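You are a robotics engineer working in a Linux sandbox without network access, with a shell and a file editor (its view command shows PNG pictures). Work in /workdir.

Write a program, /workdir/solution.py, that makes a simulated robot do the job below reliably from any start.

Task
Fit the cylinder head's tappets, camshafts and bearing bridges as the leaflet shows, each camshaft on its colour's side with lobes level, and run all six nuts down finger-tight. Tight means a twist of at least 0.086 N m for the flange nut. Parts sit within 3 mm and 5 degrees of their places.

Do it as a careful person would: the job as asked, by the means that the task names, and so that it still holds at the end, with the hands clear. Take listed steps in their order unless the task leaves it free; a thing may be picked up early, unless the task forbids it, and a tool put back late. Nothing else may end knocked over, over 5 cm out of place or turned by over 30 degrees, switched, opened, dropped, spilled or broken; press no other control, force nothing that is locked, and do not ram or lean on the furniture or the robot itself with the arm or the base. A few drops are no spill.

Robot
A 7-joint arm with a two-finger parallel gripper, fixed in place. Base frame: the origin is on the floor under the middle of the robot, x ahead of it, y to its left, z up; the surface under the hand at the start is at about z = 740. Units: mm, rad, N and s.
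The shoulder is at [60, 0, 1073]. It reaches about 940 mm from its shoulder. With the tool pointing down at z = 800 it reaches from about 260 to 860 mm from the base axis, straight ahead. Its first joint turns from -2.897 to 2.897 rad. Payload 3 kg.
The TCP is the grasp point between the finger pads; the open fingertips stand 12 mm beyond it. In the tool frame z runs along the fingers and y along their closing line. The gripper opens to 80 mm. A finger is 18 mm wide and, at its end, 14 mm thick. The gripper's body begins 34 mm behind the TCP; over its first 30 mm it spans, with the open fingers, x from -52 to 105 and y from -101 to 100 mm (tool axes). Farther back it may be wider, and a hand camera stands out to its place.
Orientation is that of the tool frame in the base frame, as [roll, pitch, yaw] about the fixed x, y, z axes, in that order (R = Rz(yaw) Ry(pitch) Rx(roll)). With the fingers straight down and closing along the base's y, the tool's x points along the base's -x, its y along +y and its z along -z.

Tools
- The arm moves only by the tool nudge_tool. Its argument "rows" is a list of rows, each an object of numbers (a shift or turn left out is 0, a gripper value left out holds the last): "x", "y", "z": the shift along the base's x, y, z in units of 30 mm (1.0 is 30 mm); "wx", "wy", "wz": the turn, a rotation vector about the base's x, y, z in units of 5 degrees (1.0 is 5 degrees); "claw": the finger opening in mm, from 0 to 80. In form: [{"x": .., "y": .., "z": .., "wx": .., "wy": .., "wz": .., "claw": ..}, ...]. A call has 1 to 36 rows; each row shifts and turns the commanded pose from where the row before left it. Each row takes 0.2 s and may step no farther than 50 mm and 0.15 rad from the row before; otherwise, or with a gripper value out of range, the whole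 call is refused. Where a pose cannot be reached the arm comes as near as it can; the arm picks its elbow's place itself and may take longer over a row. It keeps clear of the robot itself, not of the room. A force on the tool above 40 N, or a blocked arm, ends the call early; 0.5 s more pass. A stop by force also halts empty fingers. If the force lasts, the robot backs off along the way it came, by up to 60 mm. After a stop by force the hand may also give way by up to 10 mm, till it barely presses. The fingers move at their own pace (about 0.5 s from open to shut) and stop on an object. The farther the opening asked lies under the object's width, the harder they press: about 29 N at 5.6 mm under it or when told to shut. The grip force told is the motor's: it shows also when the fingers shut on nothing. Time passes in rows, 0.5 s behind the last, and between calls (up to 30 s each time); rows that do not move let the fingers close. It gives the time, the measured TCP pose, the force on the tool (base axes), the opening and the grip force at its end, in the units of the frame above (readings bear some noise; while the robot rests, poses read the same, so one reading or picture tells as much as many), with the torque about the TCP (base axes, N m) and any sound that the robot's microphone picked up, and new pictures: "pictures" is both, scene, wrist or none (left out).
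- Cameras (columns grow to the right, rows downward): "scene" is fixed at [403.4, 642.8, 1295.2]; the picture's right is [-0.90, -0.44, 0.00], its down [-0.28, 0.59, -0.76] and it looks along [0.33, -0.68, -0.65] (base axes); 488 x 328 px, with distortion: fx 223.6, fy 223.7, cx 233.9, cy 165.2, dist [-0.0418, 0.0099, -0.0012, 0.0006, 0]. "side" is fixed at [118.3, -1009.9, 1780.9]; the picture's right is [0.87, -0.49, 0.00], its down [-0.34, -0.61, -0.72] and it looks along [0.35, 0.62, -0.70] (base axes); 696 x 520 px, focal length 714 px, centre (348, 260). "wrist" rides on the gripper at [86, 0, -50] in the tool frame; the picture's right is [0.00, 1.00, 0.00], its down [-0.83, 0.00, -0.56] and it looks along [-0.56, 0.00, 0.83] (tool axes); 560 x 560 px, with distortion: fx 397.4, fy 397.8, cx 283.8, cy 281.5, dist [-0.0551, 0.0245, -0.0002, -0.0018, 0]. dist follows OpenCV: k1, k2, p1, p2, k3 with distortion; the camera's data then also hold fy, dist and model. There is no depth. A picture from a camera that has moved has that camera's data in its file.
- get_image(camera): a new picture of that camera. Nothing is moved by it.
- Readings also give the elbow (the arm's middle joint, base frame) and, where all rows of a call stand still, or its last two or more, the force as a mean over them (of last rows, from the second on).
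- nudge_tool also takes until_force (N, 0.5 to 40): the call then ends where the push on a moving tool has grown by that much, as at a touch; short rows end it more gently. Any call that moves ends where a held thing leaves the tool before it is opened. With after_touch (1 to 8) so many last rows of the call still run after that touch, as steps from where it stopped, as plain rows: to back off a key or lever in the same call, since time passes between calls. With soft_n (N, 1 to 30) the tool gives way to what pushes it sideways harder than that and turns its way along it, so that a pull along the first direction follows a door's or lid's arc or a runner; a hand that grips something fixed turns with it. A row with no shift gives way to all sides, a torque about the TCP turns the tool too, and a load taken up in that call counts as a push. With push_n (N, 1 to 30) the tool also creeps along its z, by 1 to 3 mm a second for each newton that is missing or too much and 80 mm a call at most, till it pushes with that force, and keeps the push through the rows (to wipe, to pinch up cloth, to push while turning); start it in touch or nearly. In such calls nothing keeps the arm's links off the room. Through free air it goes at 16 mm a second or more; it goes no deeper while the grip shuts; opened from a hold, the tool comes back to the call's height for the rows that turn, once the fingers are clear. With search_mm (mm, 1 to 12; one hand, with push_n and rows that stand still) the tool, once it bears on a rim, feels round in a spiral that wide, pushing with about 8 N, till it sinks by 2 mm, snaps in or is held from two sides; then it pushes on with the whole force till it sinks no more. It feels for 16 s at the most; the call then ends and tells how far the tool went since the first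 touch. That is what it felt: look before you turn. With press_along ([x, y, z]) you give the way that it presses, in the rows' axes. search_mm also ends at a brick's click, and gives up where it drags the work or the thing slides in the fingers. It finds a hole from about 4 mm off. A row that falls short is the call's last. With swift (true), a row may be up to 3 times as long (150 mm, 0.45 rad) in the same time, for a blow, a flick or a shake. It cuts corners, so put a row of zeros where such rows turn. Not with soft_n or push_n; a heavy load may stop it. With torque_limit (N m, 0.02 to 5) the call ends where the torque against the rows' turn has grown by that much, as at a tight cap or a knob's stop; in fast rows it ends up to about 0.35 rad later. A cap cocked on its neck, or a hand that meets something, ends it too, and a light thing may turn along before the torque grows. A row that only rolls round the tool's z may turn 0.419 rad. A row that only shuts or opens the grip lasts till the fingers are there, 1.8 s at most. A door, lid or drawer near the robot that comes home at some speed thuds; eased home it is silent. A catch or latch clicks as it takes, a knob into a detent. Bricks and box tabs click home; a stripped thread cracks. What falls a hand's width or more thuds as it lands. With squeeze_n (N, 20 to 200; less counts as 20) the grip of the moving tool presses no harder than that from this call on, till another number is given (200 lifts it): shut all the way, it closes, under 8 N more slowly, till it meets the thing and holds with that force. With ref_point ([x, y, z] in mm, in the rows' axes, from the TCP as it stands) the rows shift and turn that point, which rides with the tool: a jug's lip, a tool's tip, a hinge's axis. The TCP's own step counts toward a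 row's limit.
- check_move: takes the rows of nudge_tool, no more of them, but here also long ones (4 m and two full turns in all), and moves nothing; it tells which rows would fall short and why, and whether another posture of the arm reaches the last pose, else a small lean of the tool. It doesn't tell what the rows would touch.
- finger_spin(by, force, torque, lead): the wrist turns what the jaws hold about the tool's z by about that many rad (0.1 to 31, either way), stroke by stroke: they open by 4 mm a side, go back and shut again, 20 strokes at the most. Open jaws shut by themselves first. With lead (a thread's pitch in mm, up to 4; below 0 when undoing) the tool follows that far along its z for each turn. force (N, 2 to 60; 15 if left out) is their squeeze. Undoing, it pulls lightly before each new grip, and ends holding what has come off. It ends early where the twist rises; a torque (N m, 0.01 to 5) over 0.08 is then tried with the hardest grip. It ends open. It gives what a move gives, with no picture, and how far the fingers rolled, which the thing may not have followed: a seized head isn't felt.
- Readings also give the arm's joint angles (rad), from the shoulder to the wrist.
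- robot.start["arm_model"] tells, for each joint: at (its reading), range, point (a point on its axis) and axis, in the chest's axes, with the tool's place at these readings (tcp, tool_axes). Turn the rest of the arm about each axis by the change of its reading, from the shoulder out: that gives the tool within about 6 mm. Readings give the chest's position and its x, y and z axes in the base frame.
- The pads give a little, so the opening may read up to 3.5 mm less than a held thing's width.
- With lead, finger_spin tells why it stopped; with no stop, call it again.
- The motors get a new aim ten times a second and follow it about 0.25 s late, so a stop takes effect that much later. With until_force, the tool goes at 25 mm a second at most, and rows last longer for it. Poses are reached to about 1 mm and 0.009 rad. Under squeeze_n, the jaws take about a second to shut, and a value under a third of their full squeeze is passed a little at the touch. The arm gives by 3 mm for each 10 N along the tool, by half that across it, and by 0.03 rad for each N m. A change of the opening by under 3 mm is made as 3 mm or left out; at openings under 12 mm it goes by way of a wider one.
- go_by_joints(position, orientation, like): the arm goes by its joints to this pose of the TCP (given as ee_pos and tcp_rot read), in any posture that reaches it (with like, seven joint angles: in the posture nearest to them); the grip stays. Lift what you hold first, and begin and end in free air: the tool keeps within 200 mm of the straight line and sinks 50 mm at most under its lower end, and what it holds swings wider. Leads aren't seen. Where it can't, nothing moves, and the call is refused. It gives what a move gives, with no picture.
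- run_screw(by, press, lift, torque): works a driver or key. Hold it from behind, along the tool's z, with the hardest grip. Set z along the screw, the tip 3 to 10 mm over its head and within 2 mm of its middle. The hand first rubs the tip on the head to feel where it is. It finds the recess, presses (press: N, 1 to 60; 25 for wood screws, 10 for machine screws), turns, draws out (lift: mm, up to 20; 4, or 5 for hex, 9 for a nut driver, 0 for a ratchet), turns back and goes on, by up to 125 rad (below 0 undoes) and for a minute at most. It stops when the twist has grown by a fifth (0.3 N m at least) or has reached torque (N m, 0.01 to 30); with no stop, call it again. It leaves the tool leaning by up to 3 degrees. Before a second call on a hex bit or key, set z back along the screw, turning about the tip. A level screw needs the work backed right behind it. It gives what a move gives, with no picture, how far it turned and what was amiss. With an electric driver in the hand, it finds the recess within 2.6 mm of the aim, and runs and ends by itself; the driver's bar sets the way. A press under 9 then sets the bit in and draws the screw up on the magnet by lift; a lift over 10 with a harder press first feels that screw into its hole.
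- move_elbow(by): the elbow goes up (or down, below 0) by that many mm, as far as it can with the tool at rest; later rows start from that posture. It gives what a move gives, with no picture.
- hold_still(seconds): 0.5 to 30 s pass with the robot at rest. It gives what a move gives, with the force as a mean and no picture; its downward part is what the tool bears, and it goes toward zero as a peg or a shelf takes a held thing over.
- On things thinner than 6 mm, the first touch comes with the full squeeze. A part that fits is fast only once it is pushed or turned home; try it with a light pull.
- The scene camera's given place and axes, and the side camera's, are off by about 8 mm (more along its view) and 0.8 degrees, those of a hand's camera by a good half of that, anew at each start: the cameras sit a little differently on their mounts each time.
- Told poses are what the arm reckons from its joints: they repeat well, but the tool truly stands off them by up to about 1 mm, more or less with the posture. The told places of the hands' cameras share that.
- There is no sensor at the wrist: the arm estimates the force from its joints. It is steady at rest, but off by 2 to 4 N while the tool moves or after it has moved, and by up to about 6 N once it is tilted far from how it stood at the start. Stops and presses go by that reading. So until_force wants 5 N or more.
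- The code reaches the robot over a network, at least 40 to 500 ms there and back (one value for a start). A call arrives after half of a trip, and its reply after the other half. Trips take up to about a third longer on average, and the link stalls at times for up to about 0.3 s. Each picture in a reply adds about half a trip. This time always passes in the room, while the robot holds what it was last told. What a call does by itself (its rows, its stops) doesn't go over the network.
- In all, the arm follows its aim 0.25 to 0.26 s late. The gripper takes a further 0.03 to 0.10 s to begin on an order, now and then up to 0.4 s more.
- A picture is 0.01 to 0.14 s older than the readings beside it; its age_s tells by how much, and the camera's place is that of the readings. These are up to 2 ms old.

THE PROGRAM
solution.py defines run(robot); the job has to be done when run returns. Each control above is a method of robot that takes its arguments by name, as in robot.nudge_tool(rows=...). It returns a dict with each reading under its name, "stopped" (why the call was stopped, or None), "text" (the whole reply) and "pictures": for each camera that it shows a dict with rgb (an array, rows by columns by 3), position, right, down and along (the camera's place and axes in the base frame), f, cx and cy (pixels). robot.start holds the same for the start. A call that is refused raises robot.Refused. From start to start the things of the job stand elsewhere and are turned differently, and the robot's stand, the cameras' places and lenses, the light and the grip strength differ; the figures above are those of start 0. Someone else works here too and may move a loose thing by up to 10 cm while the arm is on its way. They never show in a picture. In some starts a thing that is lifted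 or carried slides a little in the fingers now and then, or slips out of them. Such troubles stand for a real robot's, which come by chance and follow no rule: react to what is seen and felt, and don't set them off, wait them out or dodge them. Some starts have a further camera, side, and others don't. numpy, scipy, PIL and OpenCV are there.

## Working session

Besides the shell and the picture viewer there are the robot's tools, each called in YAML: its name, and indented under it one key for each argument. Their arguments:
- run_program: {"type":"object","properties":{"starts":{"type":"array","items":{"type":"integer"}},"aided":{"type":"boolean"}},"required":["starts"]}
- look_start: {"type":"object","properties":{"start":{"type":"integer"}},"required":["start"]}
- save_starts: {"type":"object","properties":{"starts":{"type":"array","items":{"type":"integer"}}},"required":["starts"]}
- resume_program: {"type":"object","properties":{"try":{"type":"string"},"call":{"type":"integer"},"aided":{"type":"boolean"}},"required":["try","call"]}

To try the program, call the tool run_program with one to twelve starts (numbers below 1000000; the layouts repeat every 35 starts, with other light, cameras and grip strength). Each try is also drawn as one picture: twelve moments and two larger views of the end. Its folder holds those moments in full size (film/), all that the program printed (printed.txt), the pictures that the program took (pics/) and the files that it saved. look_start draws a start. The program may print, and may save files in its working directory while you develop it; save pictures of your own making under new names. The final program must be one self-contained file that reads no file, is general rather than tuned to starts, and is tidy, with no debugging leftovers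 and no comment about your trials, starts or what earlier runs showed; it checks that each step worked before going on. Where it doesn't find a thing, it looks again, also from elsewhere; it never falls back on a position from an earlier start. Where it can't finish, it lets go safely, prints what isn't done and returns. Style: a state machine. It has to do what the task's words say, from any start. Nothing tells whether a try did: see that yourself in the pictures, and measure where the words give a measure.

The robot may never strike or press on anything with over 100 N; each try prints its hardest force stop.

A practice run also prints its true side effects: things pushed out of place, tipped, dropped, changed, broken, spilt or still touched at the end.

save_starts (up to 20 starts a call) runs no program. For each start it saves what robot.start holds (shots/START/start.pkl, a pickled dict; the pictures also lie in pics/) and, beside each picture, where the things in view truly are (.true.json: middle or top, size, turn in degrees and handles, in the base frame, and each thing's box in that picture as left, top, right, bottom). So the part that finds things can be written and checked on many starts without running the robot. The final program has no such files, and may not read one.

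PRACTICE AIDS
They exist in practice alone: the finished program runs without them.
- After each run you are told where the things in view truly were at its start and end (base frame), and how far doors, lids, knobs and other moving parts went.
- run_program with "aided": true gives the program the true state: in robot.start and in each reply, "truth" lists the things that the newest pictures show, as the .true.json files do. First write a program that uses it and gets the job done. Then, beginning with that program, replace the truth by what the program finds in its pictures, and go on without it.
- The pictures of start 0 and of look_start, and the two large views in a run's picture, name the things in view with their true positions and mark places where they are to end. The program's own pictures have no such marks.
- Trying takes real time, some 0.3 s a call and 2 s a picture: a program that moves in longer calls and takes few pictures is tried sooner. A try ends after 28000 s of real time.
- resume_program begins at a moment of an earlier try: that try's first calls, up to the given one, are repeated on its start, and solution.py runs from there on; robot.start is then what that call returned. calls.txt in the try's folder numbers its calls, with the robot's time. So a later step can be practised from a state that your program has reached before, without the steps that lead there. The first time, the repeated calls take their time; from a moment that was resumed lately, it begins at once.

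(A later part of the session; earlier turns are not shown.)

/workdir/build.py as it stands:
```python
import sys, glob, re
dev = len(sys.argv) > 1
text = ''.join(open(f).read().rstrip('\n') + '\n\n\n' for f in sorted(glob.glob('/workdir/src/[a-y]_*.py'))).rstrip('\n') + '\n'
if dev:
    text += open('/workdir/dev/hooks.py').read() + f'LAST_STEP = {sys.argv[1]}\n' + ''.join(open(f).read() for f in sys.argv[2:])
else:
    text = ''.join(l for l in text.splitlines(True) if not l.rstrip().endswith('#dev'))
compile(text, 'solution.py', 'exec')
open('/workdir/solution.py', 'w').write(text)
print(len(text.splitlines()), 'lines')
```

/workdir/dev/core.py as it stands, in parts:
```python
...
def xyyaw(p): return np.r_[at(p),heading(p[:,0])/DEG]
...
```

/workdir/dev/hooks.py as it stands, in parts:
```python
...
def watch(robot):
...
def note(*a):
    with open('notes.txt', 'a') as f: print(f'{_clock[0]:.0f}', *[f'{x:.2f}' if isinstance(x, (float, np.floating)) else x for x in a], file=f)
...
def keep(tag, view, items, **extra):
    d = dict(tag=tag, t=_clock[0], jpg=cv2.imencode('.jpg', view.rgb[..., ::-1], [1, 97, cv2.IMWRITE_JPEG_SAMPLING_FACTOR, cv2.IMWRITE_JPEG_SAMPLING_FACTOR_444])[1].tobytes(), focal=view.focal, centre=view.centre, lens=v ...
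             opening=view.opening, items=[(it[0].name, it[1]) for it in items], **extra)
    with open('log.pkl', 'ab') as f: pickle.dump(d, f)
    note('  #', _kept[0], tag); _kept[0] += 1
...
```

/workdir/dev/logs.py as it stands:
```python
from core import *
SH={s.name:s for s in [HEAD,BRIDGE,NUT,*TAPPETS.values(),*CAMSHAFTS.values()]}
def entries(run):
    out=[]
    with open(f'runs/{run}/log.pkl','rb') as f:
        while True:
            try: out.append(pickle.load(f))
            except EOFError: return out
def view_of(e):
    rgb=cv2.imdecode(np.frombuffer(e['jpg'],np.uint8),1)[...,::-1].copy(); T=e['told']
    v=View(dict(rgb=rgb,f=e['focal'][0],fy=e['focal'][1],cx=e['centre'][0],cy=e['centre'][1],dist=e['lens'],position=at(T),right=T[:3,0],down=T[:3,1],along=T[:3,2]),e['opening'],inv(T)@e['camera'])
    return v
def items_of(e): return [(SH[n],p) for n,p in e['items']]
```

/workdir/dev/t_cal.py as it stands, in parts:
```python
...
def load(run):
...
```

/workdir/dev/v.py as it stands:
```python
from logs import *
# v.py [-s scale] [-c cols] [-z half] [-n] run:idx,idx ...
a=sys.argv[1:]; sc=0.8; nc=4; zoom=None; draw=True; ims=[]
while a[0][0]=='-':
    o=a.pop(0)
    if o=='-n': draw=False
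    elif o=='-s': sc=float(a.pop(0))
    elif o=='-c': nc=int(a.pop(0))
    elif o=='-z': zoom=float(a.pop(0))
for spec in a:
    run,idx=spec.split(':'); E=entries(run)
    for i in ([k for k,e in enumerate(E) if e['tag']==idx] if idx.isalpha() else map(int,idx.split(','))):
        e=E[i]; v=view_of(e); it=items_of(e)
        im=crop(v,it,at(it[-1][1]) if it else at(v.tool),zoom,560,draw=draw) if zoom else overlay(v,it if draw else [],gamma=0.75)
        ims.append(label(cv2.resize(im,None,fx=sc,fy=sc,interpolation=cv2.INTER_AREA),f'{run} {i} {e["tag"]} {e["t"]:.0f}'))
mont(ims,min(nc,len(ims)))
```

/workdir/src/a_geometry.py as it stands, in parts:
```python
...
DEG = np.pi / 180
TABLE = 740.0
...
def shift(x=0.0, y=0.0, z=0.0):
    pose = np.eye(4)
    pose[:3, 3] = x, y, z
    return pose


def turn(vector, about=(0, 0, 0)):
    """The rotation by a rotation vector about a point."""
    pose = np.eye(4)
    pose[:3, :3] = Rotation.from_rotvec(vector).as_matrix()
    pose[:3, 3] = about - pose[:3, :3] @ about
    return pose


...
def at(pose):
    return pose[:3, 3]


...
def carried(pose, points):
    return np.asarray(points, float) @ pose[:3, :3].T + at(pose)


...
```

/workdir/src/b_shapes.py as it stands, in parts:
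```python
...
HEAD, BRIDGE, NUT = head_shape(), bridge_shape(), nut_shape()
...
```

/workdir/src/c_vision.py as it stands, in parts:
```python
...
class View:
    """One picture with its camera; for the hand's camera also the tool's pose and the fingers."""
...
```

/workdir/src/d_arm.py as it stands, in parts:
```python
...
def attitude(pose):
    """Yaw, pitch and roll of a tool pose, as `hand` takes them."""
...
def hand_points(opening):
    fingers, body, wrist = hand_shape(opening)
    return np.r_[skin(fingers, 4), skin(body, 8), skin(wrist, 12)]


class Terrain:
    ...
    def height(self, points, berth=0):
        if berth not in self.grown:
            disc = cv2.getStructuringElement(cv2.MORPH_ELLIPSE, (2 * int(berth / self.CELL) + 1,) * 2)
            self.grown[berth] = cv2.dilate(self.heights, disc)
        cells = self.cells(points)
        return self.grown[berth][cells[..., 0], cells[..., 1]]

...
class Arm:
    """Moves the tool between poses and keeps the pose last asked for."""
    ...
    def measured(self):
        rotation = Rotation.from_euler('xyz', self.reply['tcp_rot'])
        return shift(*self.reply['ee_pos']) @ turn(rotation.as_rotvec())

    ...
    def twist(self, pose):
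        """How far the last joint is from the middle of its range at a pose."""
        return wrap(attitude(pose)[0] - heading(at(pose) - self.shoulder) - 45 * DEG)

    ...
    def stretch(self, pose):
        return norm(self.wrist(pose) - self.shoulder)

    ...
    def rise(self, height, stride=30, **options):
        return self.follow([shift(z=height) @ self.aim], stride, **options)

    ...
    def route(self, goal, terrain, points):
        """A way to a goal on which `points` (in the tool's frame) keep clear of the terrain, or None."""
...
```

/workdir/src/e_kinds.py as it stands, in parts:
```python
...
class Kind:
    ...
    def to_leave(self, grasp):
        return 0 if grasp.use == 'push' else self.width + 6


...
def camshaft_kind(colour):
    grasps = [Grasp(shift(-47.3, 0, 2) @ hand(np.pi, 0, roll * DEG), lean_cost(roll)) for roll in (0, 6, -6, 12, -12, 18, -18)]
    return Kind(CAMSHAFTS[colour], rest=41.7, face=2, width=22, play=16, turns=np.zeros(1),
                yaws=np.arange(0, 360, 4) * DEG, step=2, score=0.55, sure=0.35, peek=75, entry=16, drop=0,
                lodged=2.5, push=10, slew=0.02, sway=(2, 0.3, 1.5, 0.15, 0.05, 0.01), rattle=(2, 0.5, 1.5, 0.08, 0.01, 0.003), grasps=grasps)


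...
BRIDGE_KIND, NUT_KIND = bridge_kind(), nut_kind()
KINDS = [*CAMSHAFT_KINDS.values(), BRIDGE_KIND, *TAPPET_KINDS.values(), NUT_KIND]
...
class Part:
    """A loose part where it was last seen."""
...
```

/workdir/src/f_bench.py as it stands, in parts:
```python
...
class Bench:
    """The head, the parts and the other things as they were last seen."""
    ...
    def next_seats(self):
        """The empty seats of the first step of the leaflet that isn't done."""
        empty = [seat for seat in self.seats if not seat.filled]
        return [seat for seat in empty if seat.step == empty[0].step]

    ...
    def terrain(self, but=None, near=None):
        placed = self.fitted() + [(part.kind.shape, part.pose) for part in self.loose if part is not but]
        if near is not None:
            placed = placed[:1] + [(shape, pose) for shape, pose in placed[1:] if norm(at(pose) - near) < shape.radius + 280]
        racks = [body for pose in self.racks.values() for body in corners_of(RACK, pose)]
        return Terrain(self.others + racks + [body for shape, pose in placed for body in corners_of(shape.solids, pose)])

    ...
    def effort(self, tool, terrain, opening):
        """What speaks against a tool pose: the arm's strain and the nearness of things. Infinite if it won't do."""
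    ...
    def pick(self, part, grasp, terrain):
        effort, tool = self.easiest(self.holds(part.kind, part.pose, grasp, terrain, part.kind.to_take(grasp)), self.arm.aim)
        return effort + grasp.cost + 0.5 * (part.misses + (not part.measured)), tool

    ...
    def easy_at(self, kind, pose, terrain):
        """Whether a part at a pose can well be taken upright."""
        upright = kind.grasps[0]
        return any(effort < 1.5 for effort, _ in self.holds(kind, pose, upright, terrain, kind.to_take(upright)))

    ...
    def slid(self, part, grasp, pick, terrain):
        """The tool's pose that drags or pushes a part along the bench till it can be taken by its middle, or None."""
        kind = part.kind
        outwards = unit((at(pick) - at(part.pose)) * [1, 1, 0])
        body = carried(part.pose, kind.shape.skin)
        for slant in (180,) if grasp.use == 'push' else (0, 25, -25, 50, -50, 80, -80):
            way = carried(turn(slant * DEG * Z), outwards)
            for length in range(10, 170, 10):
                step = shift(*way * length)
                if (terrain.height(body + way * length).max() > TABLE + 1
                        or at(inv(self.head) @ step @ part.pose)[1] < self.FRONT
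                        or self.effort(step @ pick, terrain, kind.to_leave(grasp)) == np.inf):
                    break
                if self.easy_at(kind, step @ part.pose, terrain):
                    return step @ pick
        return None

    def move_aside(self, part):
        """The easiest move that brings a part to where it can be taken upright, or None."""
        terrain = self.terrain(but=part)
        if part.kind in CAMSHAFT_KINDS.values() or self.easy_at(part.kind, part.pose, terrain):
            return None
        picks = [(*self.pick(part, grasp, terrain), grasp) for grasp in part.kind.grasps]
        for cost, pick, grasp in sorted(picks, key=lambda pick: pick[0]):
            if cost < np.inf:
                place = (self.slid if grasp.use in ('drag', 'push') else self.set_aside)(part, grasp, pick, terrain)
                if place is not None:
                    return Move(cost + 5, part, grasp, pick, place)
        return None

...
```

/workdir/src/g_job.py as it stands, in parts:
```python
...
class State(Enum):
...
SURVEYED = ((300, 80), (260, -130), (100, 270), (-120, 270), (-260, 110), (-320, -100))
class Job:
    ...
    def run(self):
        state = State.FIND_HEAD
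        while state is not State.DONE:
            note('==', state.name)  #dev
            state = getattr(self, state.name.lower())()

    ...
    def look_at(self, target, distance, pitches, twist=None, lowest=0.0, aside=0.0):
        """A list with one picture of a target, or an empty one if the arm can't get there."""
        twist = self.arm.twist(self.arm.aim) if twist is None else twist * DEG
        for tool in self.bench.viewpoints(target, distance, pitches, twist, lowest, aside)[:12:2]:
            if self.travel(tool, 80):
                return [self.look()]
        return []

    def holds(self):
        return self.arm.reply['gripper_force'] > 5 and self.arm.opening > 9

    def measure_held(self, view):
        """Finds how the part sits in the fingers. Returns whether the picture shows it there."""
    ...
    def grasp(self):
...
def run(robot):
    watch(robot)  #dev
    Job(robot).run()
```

View /workdir/pics/a.png

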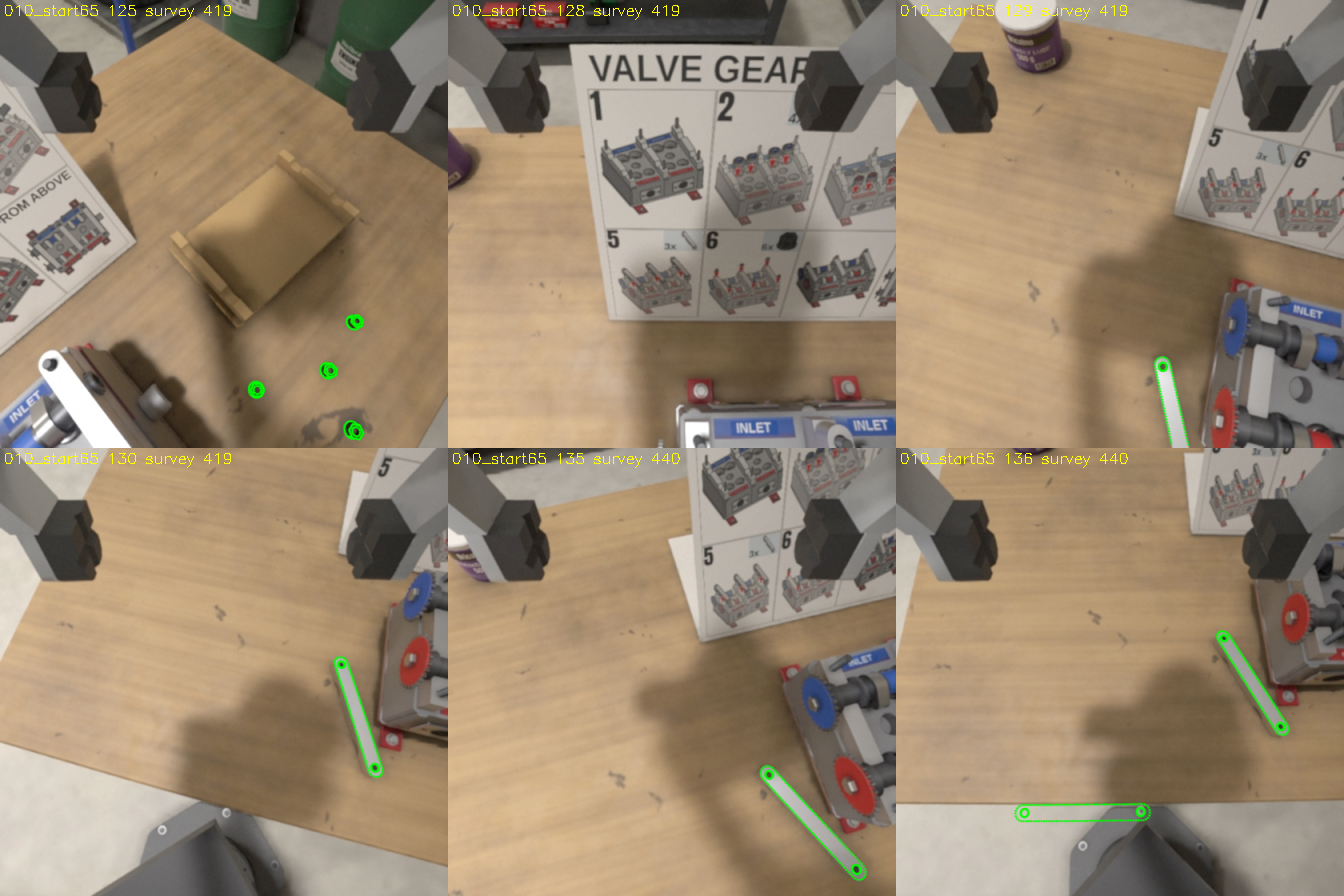

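```bash
cd /workdir && cat > dev/replay.py <<'E'
from logs import *
class R: pass
def bench_of(run, idx, filled):
    E=entries(run); e=E[idx]; s=int(run.split('start')[1])%35
    r=R(); r.start=pickle.load(open(f'shots/{s}/start.pkl','rb')); arm=Arm(r)
    b=Bench(arm,e['head']); b.others=[x for x in E if 'others' in x][-1]['others']
    K={k.name:k for k in KINDS}
    b.loose=[Part(K[n],p,1.4) for n,p in e['items']]
    for st in b.seats: st.filled=filled(st)
    return b,E
E
cat > dev/t_x.py <<'E'
from replay import *
b,E=bench_of('010_start65',142,lambda s:s.step<4)
print(xyyaw(b.head), b.arm.shoulder)
p=[p for p in b.loose if p.kind is BRIDGE_KIND][0]; print(xyyaw(p.pose), xyyaw(inv(b.head)@p.pose))
for step in (4,5):
    for s in b.seats: s.filled=s.step<step
    T=b.terrain(but=p); print('step',step)
    for g in BRIDGE_KIND.grasps:
        c,t=b.pick(p,g,T)
        if c<np.inf:
            pl=(b.slid if g.use in('drag','push') else b.set_aside)(p,g,t,T)
            print(g.use,at(g.tool)[1],np.array(attitude(t))/DEG,round(c,1),b.arm.stretch(t).round(),pl is not None)
body=carried(p.pose,BRIDGE.skin); print(T.height(body).max())
E
python3 dev/t_x.py
```

```text
[548.48 194.66 840.32 -45.12] [  60.    -0.1 1073.1]
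[392.16 237.4  751.32 160.43] [-140.59  -80.6   -89.   -154.46]
step 4
drag -72.0 [ 70.43 -22.    -0.  ] 10.4 255.0 False
drag -72.0 [ 70.43 -32.    -0.  ] 10.6 251.0 False
push -100.0 [-19.57 -22.     0.  ] 10.0 240.0 False
push -100.0 [-19.57 -30.     0.  ] 11.4 238.0 False
push -100.0 [-19.57 -22.     0.  ] 9.4 398.0 False
push -100.0 [-19.57 -30.     0.  ] 10.7 394.0 True
step 5
drag -72.0 [ 70.43 -22.    -0.  ] 10.4 255.0 False
drag -72.0 [ 70.43 -32.    -0.  ] 10.6 251.0 False
push -100.0 [-19.57 -22.     0.  ] 10.4 240.0 False
push -100.0 [-19.57 -30.     0.  ] 11.4 238.0 False
push -100.0 [-19.57 -22.     0.  ] 10.4 398.0 False
push -100.0 [-19.57 -30.     0.  ] 10.7 394.0 False
740.0
```

```bash
cd /workdir && ./n 010_start63 480 900 330 | grep -v '#' | head -60; grep -h verify runs/0{09,10}_*/notes.txt | grep -v '#' | awk '{print $3}' | sort | uniq -c | head -5
```

```text
513 spin gap 2.83 [0.7 0.1 -2.8][-0.4 fingers rolled: 20.246 strokes: 7 [0.305, -0.063, 0.227, 2.642, 0.037, 0.552, 1.637]
587 STOP the twist at the wrist rose to the torque asked for [428.7, 216.7, 902.3] [0.0, -1.3, -0.3]
587 spin gap -1.17 [1.1 -0.2 1.2][1.1 fingers rolled: 17.104 strokes: 8 stopped: the twist at the wrist rose to the torque asked for [0.312, -0.052, 0.222, 2.644, 0.033, 0.536, -0.689]
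588 head q0.63 [-0.1 -0.5 0.3][0. 0. -0.]
588 verify q0.91 [-0.3 -0.1 -0.4][-0. -0. -3.6]
588 move nut [151.2 -206. -94. ] fit c1.3 [36.1 -0. -0. ] -> [-100. -69. 52.] [120. -0. -0.]
592 peek q0.93 [0.1 0.2 -0.5][0. 0. 3.4]
596 down 0.00 [-0.1 -0.5 -0.6][-0. -0.3 0.2]
597 grip 12.50 29.50
598 held nut q1.00 [-1. 0.2 0.6][-0. 0.7 -0. ] w 12.50
603 held nut q1.00 [-1. 0.2 0.6][-0. 0.6 -0. ] w 12.50
603 head q0.48 [-0. -0.1 0. ][0. 0. -0.]
603 align [-0.4 -0.5 0.7][-0. 0.1 0. ] 0.63
604 held nut q1.00 [-1. 0.2 0.6][-0.1 0.6 -0. ] w 12.50
604 head q0.45 [-0. -0.1 0.3][0. 0. -0.]
604 align [0.1 0.4 -0.4][-0. 0.1 0. ] 0.47
607 insert 2.55 gap 6.77 [0.1 -0.4 -6.8][0. -0.1 -0.1] [-0.5, -2.7, -0.4] stopped in row 6: TOUCH
666 spin gap 2.67 [-1.3 -0.4 -2.7][0.4 fingers rolled: 18.5 strokes: 7 [0.178, -0.113, 0.611, 2.688, 0.112, 0.536, 2.072]
733 spin gap -1.73 [-0.5 -0.8 1.7][1.1 fingers rolled: 18.5 strokes: 7 [0.262, -0.094, 0.522, 2.69, 0.063, 0.524, 1.765]
754 STOP the twist at the wrist rose to the torque asked for [356.9, 287.6, 900.6] [0.1, 0.0, -2.3]
754 spin gap -1.23 [-1.6 0.4 1.2][0.4 fingers rolled: 0.733 strokes: 2 stopped: the twist at the wrist rose to the torque asked for [0.492, -0.084, 0.286, 2.684, 0.019, 0.531, -1.576]
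755 head q0.43 [-0. -0.3 -0.2][0. 0. -0.]
755 verify q0.85 [0.1 0.1 0.1][-0. 0. -1.1]
755 move nut [266.6 -143.8 -94. ] fit c1.3 [80.6 -0. -0. ] -> [-100. 69. 52.] [-180. -0. -0.]
760 peek q0.96 [0.2 -0.3 -0.3][0. 0. 2.8]
764 down 0.00 [0.1 -0. -0.9][0.2 0.1 -0.3]
765 grip 12.50 28.90
766 held nut q1.00 [-0.8 0.1 1.1][-0. -0. -0.] w 12.50
772 held nut q0.85 [-0.8 0.2 1. ][-0. 0.7 -0. ] w 12.50
772 head q0.41 [0.1 -0.2 -0.3][0. 0. -0.]
772 align [-0.2 -0.1 1. ][0. -0.5 0.3] 0.29
775 insert 3.12 gap 7.46 [0.2 -0.4 -7.5][0.2 0.2 0.2] [-1.2, -0.3, 1.3] stopped in row 7: TOUCH
834 spin gap 3.56 [-0.4 -0.1 -3.6][-1. fingers rolled: 19.024 strokes: 7 [0.702, 0.248, 0.07, 2.218, -0.028, 0.67, 1.763]
      1 q0.17
      1 q0.18
      1 q0.21
      1 q0.23
      1 q0.41
```

```bash
cd /workdir && python3 dev/v.py -n -s 0.8 -c 3 010_start35:59,60,80,81,87,93; grep -n -B12 -A6 LOST runs/010_start35/notes.txt | cut -c1-200
```

```text
199-197 move red tappet [-280.   147.5  -87. ] fit c1.4 [-60.  -0.  -0.] -> [ 31. -40.  -5.] [ 0. -0. -0.]
200-197 == APPROACH
201-201 peek q0.87 [ 0.1 -2.   0.2][0. 0. 0.]
202-201   # 57 peek
203-201 == GRASP
204-204 down 0.00 [-0.   0.4  0. ][0.  0.  0.1]
205-205 grip 26.40 42.70
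206-205 == CARRY
207-206 held red tappet q0.80 [-1.3  1.6  0.3][-0.1 -0.5  0. ] w 26.40
208-206   # 58 held
209-209 STOP stopped in row 8: the held thing left the tool; the commanded pose is now the measured one [673.4, 46.5, 911.8] [-1.6, 0.8, 0.8]
210-209 SOUND ['heard: thud']
211:209 LOST stopped in row 8: the held thing left the tool; the commanded pose is now the measured one [673.4  46.5 911.8]
212-209 == LOOK_AGAIN
213-216   # 59 again
214-216   # 60 again
215-216   have blue camshaft 1 [319.  29.]0.70
216-216   have red camshaft 1 [304. 103.]0.77
217-216   have bridge 3 [-202.  481.]1.13 [-220. -237.]1.12 [-345.  -82.]1.56 [-283. -135.]1.52 [-210.  -83.]1.17
```

View /workdir/pics/a.png

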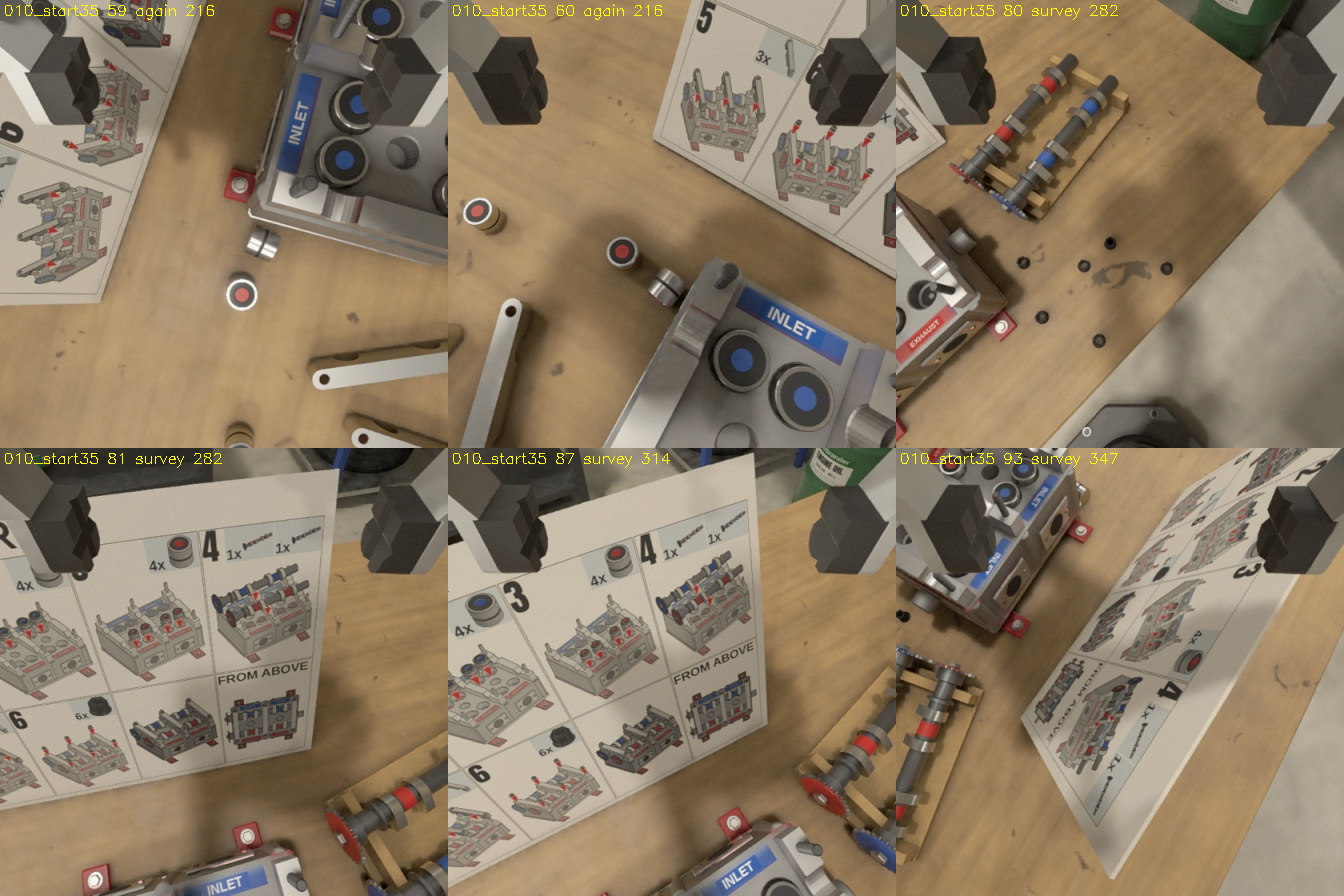

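```bash
cd /workdir && ls shots/0 shots/0/pics; python3 -c "
import json
d=json.load(open('shots/0/pics/000_scene.true.json'))
print(type(d), d.keys() if isinstance(d,dict) else len(d))
for t in (d if isinstance(d,list) else list(d.values())[-1])[:30]: print(str(t)[:260])
" | sed -n '1,4p;12,24p'; cat runs/010_start35/printed.txt | head -30 | cut -c1-300
```

```text
shots/0:
pics
start.pkl

shots/0/pics:
000_scene.json
000_scene.png
000_scene.true.json
000_side.json
000_side.png
000_side.true.json
000_wrist.json
000_wrist.png
000_wrist.true.json
<class 'dict'> dict_keys(['time_s', 'things'])
{'name': 'blue inlet camshaft', 'centre': [601.0, -407.0, 781.0], 'size': [249.0, 57.0, 57.0], 'yaw': -78.0, 'tilt': 0, 'foot_top_z': [753.0, 810.0], 'box': [282, 98, 291, 115]}
{'name': 'wide bucket tappet', 'centre': [521.0, 308.0, 753.0], 'size': [32.0, 32.0, 26.0], 'yaw': -87.0, 'tilt': 0, 'foot_top_z': [740.0, 766.0], 'box': [237, 226, 250, 240]}
{'name': 'wide bucket tappet', 'centre': [619.0, 159.0, 753.0], 'size': [32.0, 32.0, 26.0], 'yaw': -91.0, 'tilt': 0, 'foot_top_z': [740.0, 766.0], 'box': [230, 180, 239, 192]}
{'name': 'bearing bridge', 'centre': [492.0, 245.0, 751.0], 'size': [18.0, 160.0, 22.0], 'yaw': -75.0, 'tilt': 0, 'foot_top_z': [740.0, 762.0], 'box': [235, 212, 290, 229]}
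{'name': 'bearing bridge', 'centre': [439.0, 183.0, 751.0], 'size': [18.0, 160.0, 22.0], 'yaw': -94.0, 'tilt': 0, 'foot_top_z': [740.0, 762.0], 'box': [260, 198, 313, 226]}
{'name': 'bearing bridge', 'centre': [492.0, 110.0, 751.0], 'size': [18.0, 160.0, 22.0], 'yaw': -68.0, 'tilt': 0, 'foot_top_z': [740.0, 762.0], 'box': [251, 184, 300, 195]}
{'name': 'flange nut', 'centre': [378.0, -260.0, 746.0], 'size': [17.0, 17.0, 12.0], 'yaw': -85.0, 'tilt': 0, 'foot_top_z': [740.0, 752.0]}
{'name': 'flange nut', 'centre': [520.0, -257.0, 746.0], 'size': [17.0, 17.0, 12.0], 'yaw': -87.0, 'tilt': 0, 'foot_top_z': [740.0, 752.0]}
{'name': 'flange nut', 'centre': [460.0, -312.0, 746.0], 'size': [17.0, 17.0, 12.0], 'yaw': -55.0, 'tilt': 0, 'foot_top_z': [740.0, 752.0]}
Not done: the red tappet at [ 69. -40.] mm from the middle of the head.
Not done: the blue camshaft at [ 0. 40.] mm from the middle of the head.
Not done: the red camshaft at [  0. -40.] mm from the middle of the head.
Not done: the bridge at [-100.    0.] mm from the middle of the head.
Not done: the bridge at [0. 0.] mm from the middle of the head.
Not done: the bridge at [100.   0.] mm from the middle of the head.
Not done: the nut at [  0. -69.] mm from the middle of the head.
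Not done: the nut at [ 0. 69.] mm from the middle of the head.
Not done: the nut at [-100.  -69.] mm from the middle of the head.
Not done: the nut at [-100.   69.] mm from the middle of the head.
Not done: the nut at [100. -69.] mm from the middle of the head.
Not done: the nut at [100.  69.] mm from the middle of the head.
```

```bash
cd /workdir && python3 - <<'E'
import re
p='src/e_kinds.py'; s=open(p).read()
s=s.replace("shift(-47.3, 0, 2)","shift(-48.6, 0, 2)")
open(p,'w').write(s)
p='src/f_bench.py'; s=open(p).read()
old=s[s.index("        for slant in (180,) if grasp.use"):s.index("    def move_aside")]
new='''        ways = [(180, 0)] if grasp.use == 'push' else [
            (slant, veer) for veer in (0, 0.35, -0.35, 0.7, -0.7) for slant in (0, 25, -25, 50, -50, 80, -80, 110, -110)]
        for slant, veer in ways:
            way = carried(turn(slant * DEG * Z), outwards)
            for length in range(10, 170, 10):
                step = shift(*way * length) @ turn(veer * length * DEG * Z, at(pick))
                if (terrain.height(carried(step, body)).max() > TABLE + 1
                        or at(inv(self.head) @ step @ part.pose)[1] < self.FRONT
                        or self.effort(step @ pick, terrain, kind.to_leave(grasp)) == np.inf):
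                    break
                if self.easy_at(kind, step @ part.pose, terrain):
                    return step @ pick
        return None

'''
s=s.replace(old,new); open(p,'w').write(s)
E
time python3 dev/t_x.py; python3 dev/t_plan.py 30 28 21
```

```text
[548.48 194.66 840.32 -45.12] [  60.    -0.1 1073.1]
[392.16 237.4  751.32 160.43] [-140.59  -80.6   -89.   -154.46]
step 4
drag -72.0 [ 70.43 -22.    -0.  ] 10.4 255.0 True
drag -72.0 [ 70.43 -32.    -0.  ] 10.6 251.0 True
push -100.0 [-19.57 -22.     0.  ] 10.0 240.0 False
push -100.0 [-19.57 -30.     0.  ] 11.4 238.0 False
push -100.0 [-19.57 -22.     0.  ] 9.4 398.0 False
push -100.0 [-19.57 -30.     0.  ] 10.7 394.0 True
step 5
drag -72.0 [ 70.43 -22.    -0.  ] 10.4 255.0 True
drag -72.0 [ 70.43 -32.    -0.  ] 10.6 251.0 True
push -100.0 [-19.57 -22.     0.  ] 10.4 240.0 False
push -100.0 [-19.57 -30.     0.  ] 11.4 238.0 False
push -100.0 [-19.57 -22.     0.  ] 10.4 398.0 False
push -100.0 [-19.57 -30.     0.  ] 10.7 394.0 False
740.0
30 3 bridge[-141.  -81.] c15.4 p-22 r0 y-72 ASIDE drag
28 2 bridge[-145.  -14.] c15.9 p-30 r-0 y-100 ASIDE push
21 2 nut[135. -74.] c13.9 p-31 r0 y-0 ASIDE aside
real	0m1.436s
user	0m1.479s
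sys	0m0.109s
```

```bash
cd /workdir && cat > dev/x_drop.py <<'E'

class Dropper(Job):
    def __init__(self, robot):
        super().__init__(robot); self.rng = np.random.default_rng(int(abs(robot.start['ee_pos'][1]) * 10)); self.truth = []
    def look(self):
        r = self.robot.get_image(camera='wrist'); self.truth = r.get('truth')
        v = View(r['pictures']['wrist'], self.arm.opening, self.correction); v.truth = self.truth
        return v
    def carry(self):
        move, arm, kind = self.move, self.arm, self.move.part.kind
        arm.rise(kind.peek - 15, 10)
        if self.holds() and move.seat:
            self.measure_held(self.look())
            goal = shift(z=kind.entry + 7) @ move.goal @ inv(move.held)
            points = np.r_[hand_points(round(arm.opening)), carried(move.held, kind.shape.skin)]
            way = arm.route(goal, self.bench.terrain(), points)
            rows = arm.rows(arm.aim, way, 30, 0.145)
            n = int(self.rng.uniform(0.0, 0.7) * len(rows))
            rows = rows[:n + 3]; rows[n]['claw'] = kind.width + 12.0
            for i in range(0, len(rows), 36): arm.reply = self.robot.nudge_tool(rows=rows[i:i + 36])
            arm.aim = arm.measured()
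            move.seat.filled = True
            spot = at(arm.aim).copy(); note('DROP', kind.name, at(inv(self.bench.head) @ arm.aim))
            arm.rise(50)
            tw = arm.twist(arm.aim) / DEG; spot[2] = self.bench.level + 15
            views = self.look_at(spot, 300, (32, 24, 16, 8), lowest=TABLE + 150) + self.look_at(spot, 300, (14, 22, 6), tw - np.copysign(100, tw), lowest=TABLE + 150)
            for v in views: keep('drop', v, [], truth=v.truth, head=self.bench.head, kind=kind.name, spot=spot)
            return State.CHOOSE
        if not self.holds():
            note('LOST', kind.name, at(arm.aim)); 
            if move.seat: move.seat.filled = True
            return State.CHOOSE
        return super().carry()
    def look_again(self):
        if self.move.seat: self.move.seat.filled = True
        return State.CHOOSE
    def choose(self):
        s = super().choose()
        if s is State.SURVEY:
            for seat in self.bench.next_seats(): seat.filled = True
            return State.CHOOSE
        return s
    def inspect(self):
        bench = self.bench; things = {}
        for tw in (-70, 70):
            for x, y in SURVEYED + ((0, -150), (0, 0)):
                for v in self.look_at(carried(bench.head, (x, y * 0.7, -90)), 380, (16, 24, 8, 32), tw, TABLE + 190):
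                    keep('after', v, [], truth=v.truth, head=bench.head, others=bench.others)
                    for t in v.truth: things[(t['name'], *t['centre'])] = t
        for t in things.values():
            h = carried(inv(bench.head), t['centre'])
            note('TRUTH', t['name'], h.round(), t['yaw'], t['tilt'])
        for t in things.values():
            if t['tilt'] > 20 and t['centre'][2] < 790 and t['centre'][2] > 730:
                for tw in (-60, 60):
                    for v in self.look_at(np.array(t['centre']), 150, (0, 15, 30), tw)[:1]: keep('close', v, [], truth=v.truth, head=bench.head, thing=t)
        return State.WITHDRAW
def run(robot):
    watch(robot)
    Dropper(robot).run()
E
python3 build.py 6 dev/x_drop.py
```

```text
1593 lines
```

run_program:
  starts: [1,2,3,5]
  aided: true

```text
start 1: the program ran to its end; ended at 539 s after 405 calls; force stops 0; side effects: none; picture: runs/011_start1/film.png
truly, at the start (base frame, mm): blue inlet camshaft middle [690.0, 190.0, 781.0], turned -35.0 degrees; wide bucket tappet middle [185.0, 680.0, 753.0], turned -25.0 degrees; wide bucket tappet middle [243.0, 468.0, 753.0], turned -37.0 degrees; wide bucket tappet middle [322.0, 543.0, 753.0], turned -77.0 degrees; wide bucket tappet middle [447.0, 583.0, 753.0], turned -47.0 degrees; red exhaust camshaft middle [733.0, 250.0, 781.0], turned -35.0 degrees; narrow bucket tappet middle [288.0, 500.0, 753.0], turned -61.0 degrees; narrow bucket tappet middle [529.0, 511.0, 753.0], turned -61.0 degrees; narrow bucket tappet middle [299.0, 634.0, 753.0], turned -23.0 degrees; narrow bucket tappet middle [371.0, 466.0, 753.0], turned -79.0 degrees; bearing bridge middle [155.0, 546.0, 751.0], turned -36.0 degrees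; bearing bridge middle [178.0, 487.0, 751.0], turned -46.0 degrees; bearing bridge middle [268.0, 354.0, 751.0], turned -36.0 degrees; flange nut middle [436.0, 135.0, 746.0], turned -80.0 degrees; flange nut middle [544.0, -11.0, 746.0], turned -36.0 degrees; flange nut middle [662.0, -19.0, 746.0], turned -61.0 degrees
truly, at the end (base frame, mm): blue inlet camshaft middle [531.0, 267.0, 875.0], turned -29.0 degrees; wide bucket tappet middle [414.0, 521.0, 756.0], turned 175.0 degrees; wide bucket tappet middle [408.0, 457.0, 756.0], turned -22.0 degrees; wide bucket tappet middle [349.0, 562.0, 756.0], turned -11.0 degrees; wide bucket tappet middle [490.0, 533.0, 756.0], turned 4.0 degrees; red exhaust camshaft middle [730.0, 251.0, 781.0], turned -36.0 degrees; narrow bucket tappet middle [323.0, 535.0, 754.0], turned -15.0 degrees; narrow bucket tappet middle [529.0, 511.0, 753.0], turned -61.0 degrees; narrow bucket tappet middle [274.0, 557.0, 753.0], turned -26.0 degrees; narrow bucket tappet middle [385.0, 502.0, 753.0], turned -85.0 degrees; bearing bridge middle [320.0, 475.0, 751.0], turned -43.0 degrees; bearing bridge middle [258.0, 488.0, 765.0], turned 53.0 degrees; bearing bridge middle [305.0, 369.0, 751.0], turned -40.0 degrees; flange nut middle [435.0, 135.0, 746.0], turned -80.0 degrees; flange nut middle [544.0, 14.0, 746.0], turned -32.0 degrees; flange nut middle [645.0, 194.0, 758.0], turned -27.0 degrees

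start 2: the program ran to its end; ended at 516 s after 420 calls; force stops 0; side effects: none; picture: runs/011_start2/film.png
truly, at the start (base frame, mm): blue inlet camshaft middle [691.0, 172.0, 781.0], turned -21.0 degrees; wide bucket tappet middle [213.0, 623.0, 753.0], turned -62.0 degrees; wide bucket tappet middle [301.0, 531.0, 753.0], turned -69.0 degrees; wide bucket tappet middle [345.0, 677.0, 753.0], turned -28.0 degrees; wide bucket tappet middle [514.0, 561.0, 753.0], turned -57.0 degrees; red exhaust camshaft middle [718.0, 241.0, 781.0], turned -21.0 degrees; narrow bucket tappet middle [282.0, 602.0, 753.0], turned -46.0 degrees; narrow bucket tappet middle [471.0, 526.0, 753.0], turned -48.0 degrees; narrow bucket tappet middle [224.0, 699.0, 753.0], turned -26.0 degrees; narrow bucket tappet middle [447.0, 603.0, 753.0], turned -25.0 degrees; bearing bridge middle [151.0, 503.0, 751.0], turned -55.0 degrees; bearing bridge middle [193.0, 472.0, 751.0], turned -42.0 degrees; bearing bridge middle [251.0, 388.0, 751.0], turned -22.0 degrees; flange nut middle [545.0, 151.0, 746.0], turned -74.0 degrees; flange nut middle [572.0, 44.0, 746.0], turned -37.0 degrees; flange nut middle [635.0, -21.0, 746.0], turned -73.0 degrees
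truly, at the end (base frame, mm): blue inlet camshaft middle [684.0, 173.0, 786.0], turned -22.0 degrees; wide bucket tappet middle [392.0, 497.0, 753.0], turned -53.0 degrees; wide bucket tappet middle [317.0, 526.0, 753.0], turned -78.0 degrees; wide bucket tappet middle [421.0, 587.0, 753.0], turned 0.0 degrees; wide bucket tappet middle [572.0, 531.0, 756.0], turned -61.0 degrees; red exhaust camshaft middle [729.0, 223.0, 788.0], turned -16.0 degrees; narrow bucket tappet middle [244.0, 551.0, 754.0], turned 56.0 degrees; narrow bucket tappet middle [591.0, 398.0, 754.0], turned -138.0 degrees; narrow bucket tappet middle [365.0, 510.0, 753.0], turned -58.0 degrees; narrow bucket tappet middle [511.0, 592.0, 753.0], turned -112.0 degrees; bearing bridge middle [123.0, 509.0, 751.0], turned -41.0 degrees; bearing bridge middle [193.0, 472.0, 751.0], turned -42.0 degrees; bearing bridge middle [232.0, 340.0, 751.0], turned -22.0 degrees; flange nut middle [545.0, 151.0, 746.0], turned -74.0 degrees; flange nut middle [527.0, 337.0, 828.0], turned -22.0 degrees; flange nut middle [536.0, 186.0, 746.0], turned -40.0 degrees

start 3: the program ran to its end; ended at 450 s after 371 calls; force stops 6, the hardest at 96 N; side effects: none; picture: runs/011_start3/film.png
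truly, at the start (base frame, mm): blue inlet camshaft middle [681.0, 208.0, 781.0], turned -30.0 degrees; wide bucket tappet middle [157.0, 722.0, 753.0], turned -44.0 degrees; wide bucket tappet middle [172.0, 602.0, 753.0], turned -57.0 degrees; wide bucket tappet middle [367.0, 685.0, 753.0], turned -18.0 degrees; wide bucket tappet middle [460.0, 594.0, 753.0], turned -14.0 degrees; red exhaust camshaft middle [718.0, 272.0, 781.0], turned -30.0 degrees; narrow bucket tappet middle [222.0, 665.0, 753.0], turned -55.0 degrees; narrow bucket tappet middle [332.0, 611.0, 753.0], turned -71.0 degrees; narrow bucket tappet middle [331.0, 748.0, 753.0], turned -18.0 degrees; narrow bucket tappet middle [396.0, 627.0, 753.0], turned -10.0 degrees; bearing bridge middle [82.0, 625.0, 751.0], turned -71.0 degrees; bearing bridge middle [199.0, 444.0, 751.0], turned -40.0 degrees; bearing bridge middle [179.0, 526.0, 751.0], turned -55.0 degrees; flange nut middle [471.0, 213.0, 746.0], turned -28.0 degrees; flange nut middle [414.0, 181.0, 746.0], turned -71.0 degrees; flange nut middle [470.0, 160.0, 746.0], turned -79.0 degrees
truly, at the end (base frame, mm):

start 5: the program ran to its end; ended at 673 s after 435 calls; force stops 2, the hardest at 66 N; side effects: none; picture: runs/011_start5/film.png
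truly, at the start (base frame, mm): blue inlet camshaft middle [706.0, 178.0, 781.0], turned -52.0 degrees; wide bucket tappet middle [160.0, 641.0, 753.0], turned -16.0 degrees; wide bucket tappet middle [478.0, 557.0, 753.0], turned -24.0 degrees; wide bucket tappet middle [414.0, 631.0, 753.0], turned -70.0 degrees; wide bucket tappet middle [396.0, 548.0, 753.0], turned -67.0 degrees; red exhaust camshaft middle [764.0, 224.0, 781.0], turned -52.0 degrees; narrow bucket tappet middle [294.0, 629.0, 753.0], turned -16.0 degrees; narrow bucket tappet middle [444.0, 497.0, 753.0], turned -49.0 degrees; narrow bucket tappet middle [216.0, 708.0, 753.0], turned -76.0 degrees; narrow bucket tappet middle [285.0, 550.0, 753.0], turned -51.0 degrees; bearing bridge middle [134.0, 541.0, 751.0], turned -41.0 degrees; bearing bridge middle [186.0, 490.0, 751.0], turned -33.0 degrees; bearing bridge middle [282.0, 424.0, 751.0], turned -70.0 degrees; flange nut middle [491.0, 170.0, 746.0], turned -65.0 degrees; flange nut middle [557.0, 168.0, 746.0], turned -11.0 degrees; flange nut middle [563.0, 92.0, 746.0], turned -8.0 degrees
truly, at the end (base frame, mm): blue inlet camshaft middle [635.0, 234.0, 824.0], turned -45.0 degrees; wide bucket tappet middle [192.0, 626.0, 753.0], turned -27.0 degrees; wide bucket tappet middle [478.0, 557.0, 753.0], turned -24.0 degrees; wide bucket tappet middle [426.0, 610.0, 753.0], turned -66.0 degrees; wide bucket tappet middle [327.0, 542.0, 753.0], turned -64.0 degrees; red exhaust camshaft middle [707.0, 318.0, 783.0], turned -81.0 degrees; narrow bucket tappet middle [291.0, 627.0, 753.0], turned -17.0 degrees; narrow bucket tappet middle [483.0, 384.0, 835.0], turned -81.0 degrees; narrow bucket tappet middle [357.0, 533.0, 754.0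], turned -18.0 degrees; narrow bucket tappet middle [470.0, 498.0, 754.0], turned 19.0 degrees; bearing bridge middle [191.0, 528.0, 751.0], turned -56.0 degrees; bearing bridge middle [252.0, 455.0, 761.0], turned 21.0 degrees; bearing bridge middle [288.0, 425.0, 751.0], turned -69.0 degrees; flange nut middle [465.0, 139.0, 747.0], turned -63.0 degrees; flange nut middle [557.0, 168.0, 746.0], turned -11.0 degrees; flange nut middle [565.0, 113.0, 746.0], turned -12.0 degrees
```

```bash
cd /workdir; for s in 3 5; do echo == $s; grep -v '#' runs/011_start$s/notes.txt | grep -B4 -A1 STOP | cut -c1-230 | head -44; done
```

```text
== 3
318 == APPROACH
323 peek q0.79 [-0.1 -0.2  0.1][0.  0.  1.4]
323 == GRASP
327 down 0.00 [0.3 0.1 0.1][-0.   0.2  0.3]
328 STOP stopped in row 1: the force on the tool passed its limit at 59 N (the readings are from after the stop); the commanded pose is now the measured one [434.8, 127.7, 754.6] [-2.0, 2.2, 2.6]
328 grip 12.30 33.90
--
329 LOST nut [435.1 127.6 779.3]
329 == CHOOSE
329 move nut [256.3 -98.4 -94. ] fit c1.1 [-4.1 -0.  -0. ] -> [ 0. 69. 52.] [120.  -0.  -0.]
329 == APPROACH
330 STOP stopped in row 2: the force on the tool passed its limit at 96 N (the readings are from after the stop); the commanded pose is now the measured one [482.9, 141.5, 785.6] [-1.3, 0.1, 0.9]
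330 == CHOOSE
330 move nut [292.8 -52.6 -94. ] fit c1.1 [ 2. -0. -0.] -> [ 0. 69. 52.] [120.  -0.  -0.]
330 == APPROACH
331 STOP stopped in row 2: the force on the tool passed its limit at 50 N (the readings are from after the stop); the commanded pose is now the measured one [488.6, 142.4, 783.6] [-0.9, 0.3, -0.5]
331 == CHOOSE
--
367 DROP nut [ 76.1 -38.5  80.3]
376 == CHOOSE
376 move nut [256.3 -98.4 -94. ] fit c1.4 [55.9 -0.   0. ] -> [100. -69.  52.] [120.  -0.  -0.]
376 == APPROACH
377 STOP stopped in row 3: the force on the tool passed its limit at 40 N (the readings are from after the stop); the commanded pose is now the measured one [442.1, 300.0, 943.2] [-0.4, 3.1, 0.1]
377 == CHOOSE
--
383 down 0.00 [ 0.1 -0.6 -0.1][0.4 0.1 0.4]
384 grip 12.30 34.10
384 == CARRY
385 held nut q0.81 [ 0.2  0.1 -0.2][-0.  -0.1 -0. ] w 12.30
388 STOP stopped in row 6: the force on the tool passed its limit at 63 N (the readings are from after the stop); the commanded pose is now the measured one [552.9, 189.6, 831.6] [0.0, 1.8, -0.4]
388 DROP nut [257.1 -50.9  -8.1]
--
400 down 0.00 [ 0.4 -0.2 -0.3][-0.1 -0.9 -1.4]
401 grip 12.30 33.90
401 == CARRY
402 held nut q0.95 [-0.   0.1  0.3][ 0.   0.5 -0. ] w 12.30
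404 STOP stopped in row 5: the force on the tool passed its limit at 40 N (the readings are from after the stop); the commanded pose is now the measured one [529.6, 226.6, 829.3] [0.2, 1.3, 0.1]
404 DROP nut [214.5 -41.2 -10.4]
== 5
486 == APPROACH
488 == CHOOSE
488 move nut [174.8 -62.9 -94. ] fit c4.6 [132.7  -0.   -0. ] -> [100. -69.  52.] [120.  -0.  -0.]
488 == APPROACH
490 STOP stopped in row 1: the force on the tool passed its limit at 47 N (the readings are from after the stop); the commanded pose is now the measured one [564.6, 159.9, 799.2] [-0.8, -0.7, -0.7]
490 == CHOOSE
--
493 peek q0.89 [ 0.3 -0.1  0.2][0.  0.  5.8]
493 == CHOOSE
493 move nut [175.  -62.6 -93.8] aside c6.6 [138.5 -12.    0. ] -> aside [-176.5  -12.     0. ]
493 == APPROACH
497 STOP stopped in row 6: the force on the tool passed its limit at 66 N (the readings are from after the stop); the commanded pose is now the measured one [558.0, 170.4, 810.8] [-0.5, 0.0, -0.6]
497 == CHOOSE
```

```bash
cd /workdir && for s in 1 2 3 5; do echo == $s; grep -E 'DROP|LOST' runs/011_start$s/notes.txt | sed 's/  */ /g; s/DROP //' | cut -d' ' -f2- | tr '\n' ';'; echo; grep TRUTH runs/011_start$s/notes.txt | cut -d' ' -f3- | sed 's/  */ /g; s/ bucket tappet//; s/flange //; s/bearing //; s/\.00//g' | sort | tr '\n' ';'; echo; done
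```

```text
== 1
blue tappet [-199.9 43.6 1.4];blue tappet [-60. 70.6 95. ];blue tappet [-145.1 -4.1 61.7];blue tappet [-105.6 102.5 94.3];red tappet [-184.7 -18.2 -13.4];blue camshaft [-16.6 46.5 98.8];red camshaft [165.7 100.6 79.4];bridge [-174.9 -1. 65.9];bridge [-207.5 -38.5 80.2];bridge [-117.3 -34.2 84.3];nut [134.8 -66. 79. ];nut [ 234. -148.4 -11.7];nut [142.7 36.5 71.7];nut [ 202.6 -138.4 32.7];nut [ 111.2 -146.9 16.6];nut [252.5 -66.2 -18.3];
blue inlet camshaft [87. -9. 35.] -29 158;bridge [-145. -97. -89.] -40 0;bridge [-209. -12. -89.] -43 0;bridge [-262. -46. -75.] 53 170;narrow [-183. 53. -87.] -85 0;narrow [-250. 33. -86.] -15 90;narrow [-300. 14. -87.] -26 0;narrow [-87. 162. -87.] -61 0;nut [ 113. -170. -94.] -80 0;nut [ 275. -178. -94.] -32 0;nut [219. 20. -82.] -27 0;red exhaust camshaft [239. 121. -59.] -36 22;wide [-131. 150. -84.] 4 90;wide [-135. 38. -84.] -22 90;wide [-176. 87. -84.] 175 90;wide [-251. 70. -84.] -11 90;
== 2
blue tappet [-212.9 26.9 2.7];blue tappet [-138. 55.4 93.1];blue tappet [-191.3 135. 16. ];blue tappet [-65.8 152.2 16.9];red tappet [-173.7 24.1 32.7];red tappet [-143.7 115. 43. ];red tappet [-84.2 32.9 82.1];red tappet [-48.1 58.8 79.5];blue camshaft [167.4 37.1 66.5];red camshaft [149.4 73.4 83.5];nut [ 91.1 -61.2 80.2];nut [74.9 7.1 72.1];nut [-1.8 48. 84. ];nut [147.7 40.3 70.7];nut [-55.7 -71.6 63. ];
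blue inlet camshaft [262. 32. -53.] -22 34;bridge [-176. -169. -88.] -22 0;bridge [-297. -103. -88.] -42 0;bridge [-373. -127. -88.] -41 0;narrow [ 37. 125. -85.] -138 90;narrow [-157. 206. -86.] -112 180;narrow [-202. 45. -86.] -58 0;narrow [-317. -11. -85.] 56 90;nut [ 35. 37. -11.] -22 0;nut [148. -63. -93.] -40 0;nut [179. -82. -93.] -74 0;red exhaust camshaft [258. 99. -51.] -16 55;wide [-174. 55. -86.] -53 0;wide [-217. 139. -86.] 0 0;wide [-247. 22. -86.] -78 0;wide [-70. 206. -83.] -61 90;
== 3
blue tappet [-167.4 60.7 30. ];blue tappet [-186.7 19.3 20.4];blue tappet [-118.2 133.3 33.7];blue tappet [-62.4 150.6 28.9];red tappet [-174.8 15.7 -0.8];red tappet [-54.8 1.8 46.4];red tappet [-190.5 145.2 14.2];blue camshaft [12.3 54.8 83.7];red camshaft [ 1.5 5.8 77. ];bridge [-89.3 6. 85.7];bridge [-154.3 -32.1 85. ];bridge [-135. -44.7 84.8];LOST nut [435.1 127.6 779.3];nut [ 219.6 -129. 12.7];nut [ 76.1 -38.5 80.3];nut [257.1 -50.9 -8.1];nut [214.5 -41.2 -10.4];

== 5
blue tappet [-327.8 30.5 -19.8];blue tappet [-205. 146.7 7.7];blue tappet [-141.9 152.8 33. ];red tappet [-97.2 -26.9 80.4];red tappet [-98.7 4.5 60.5];red tappet [-268. 75.4 -30.4];red tappet [-3.6 19.9 79.3];blue camshaft [113.8 64.4 85.3];red camshaft [88.7 68.6 99.8];bridge [-111.6 -11.1 84.7];bridge [-286.1 -36.5 -13.4];bridge [-191.7 -67.4 31.5];nut [136.7 -90.9 70. ];nut [187.3 -56.1 -10.2];nut [ 117.7 -120.9 36.3];nut [120.9 -61.9 80.9];
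blue inlet camshaft [184. 39. -17.] -45 34;bridge [-197. -72. -90.] -69 0;bridge [-243. -76. -80.] 21 7;bridge [-338. -67. -90.] -56 0;narrow [-120. 109. -87.] 19 90;narrow [-224. 54. -87.] -18 90;narrow [-30. 37. -6.] -81 0;narrow [-337. 73. -88.] -17 0;nut [ 131. -149. -94.] -63 99;nut [175. -63. -95.] -11 0;nut [220. -96. -95.] -12 0;red exhaust camshaft [175. 149. -58.] -81 129;wide [-156. 156. -88.] -24 0;wide [-230. 157. -88.] -66 0;wide [-252. 39. -88.] -64 0;wide [-407. 3. -88.] -27 0;
```

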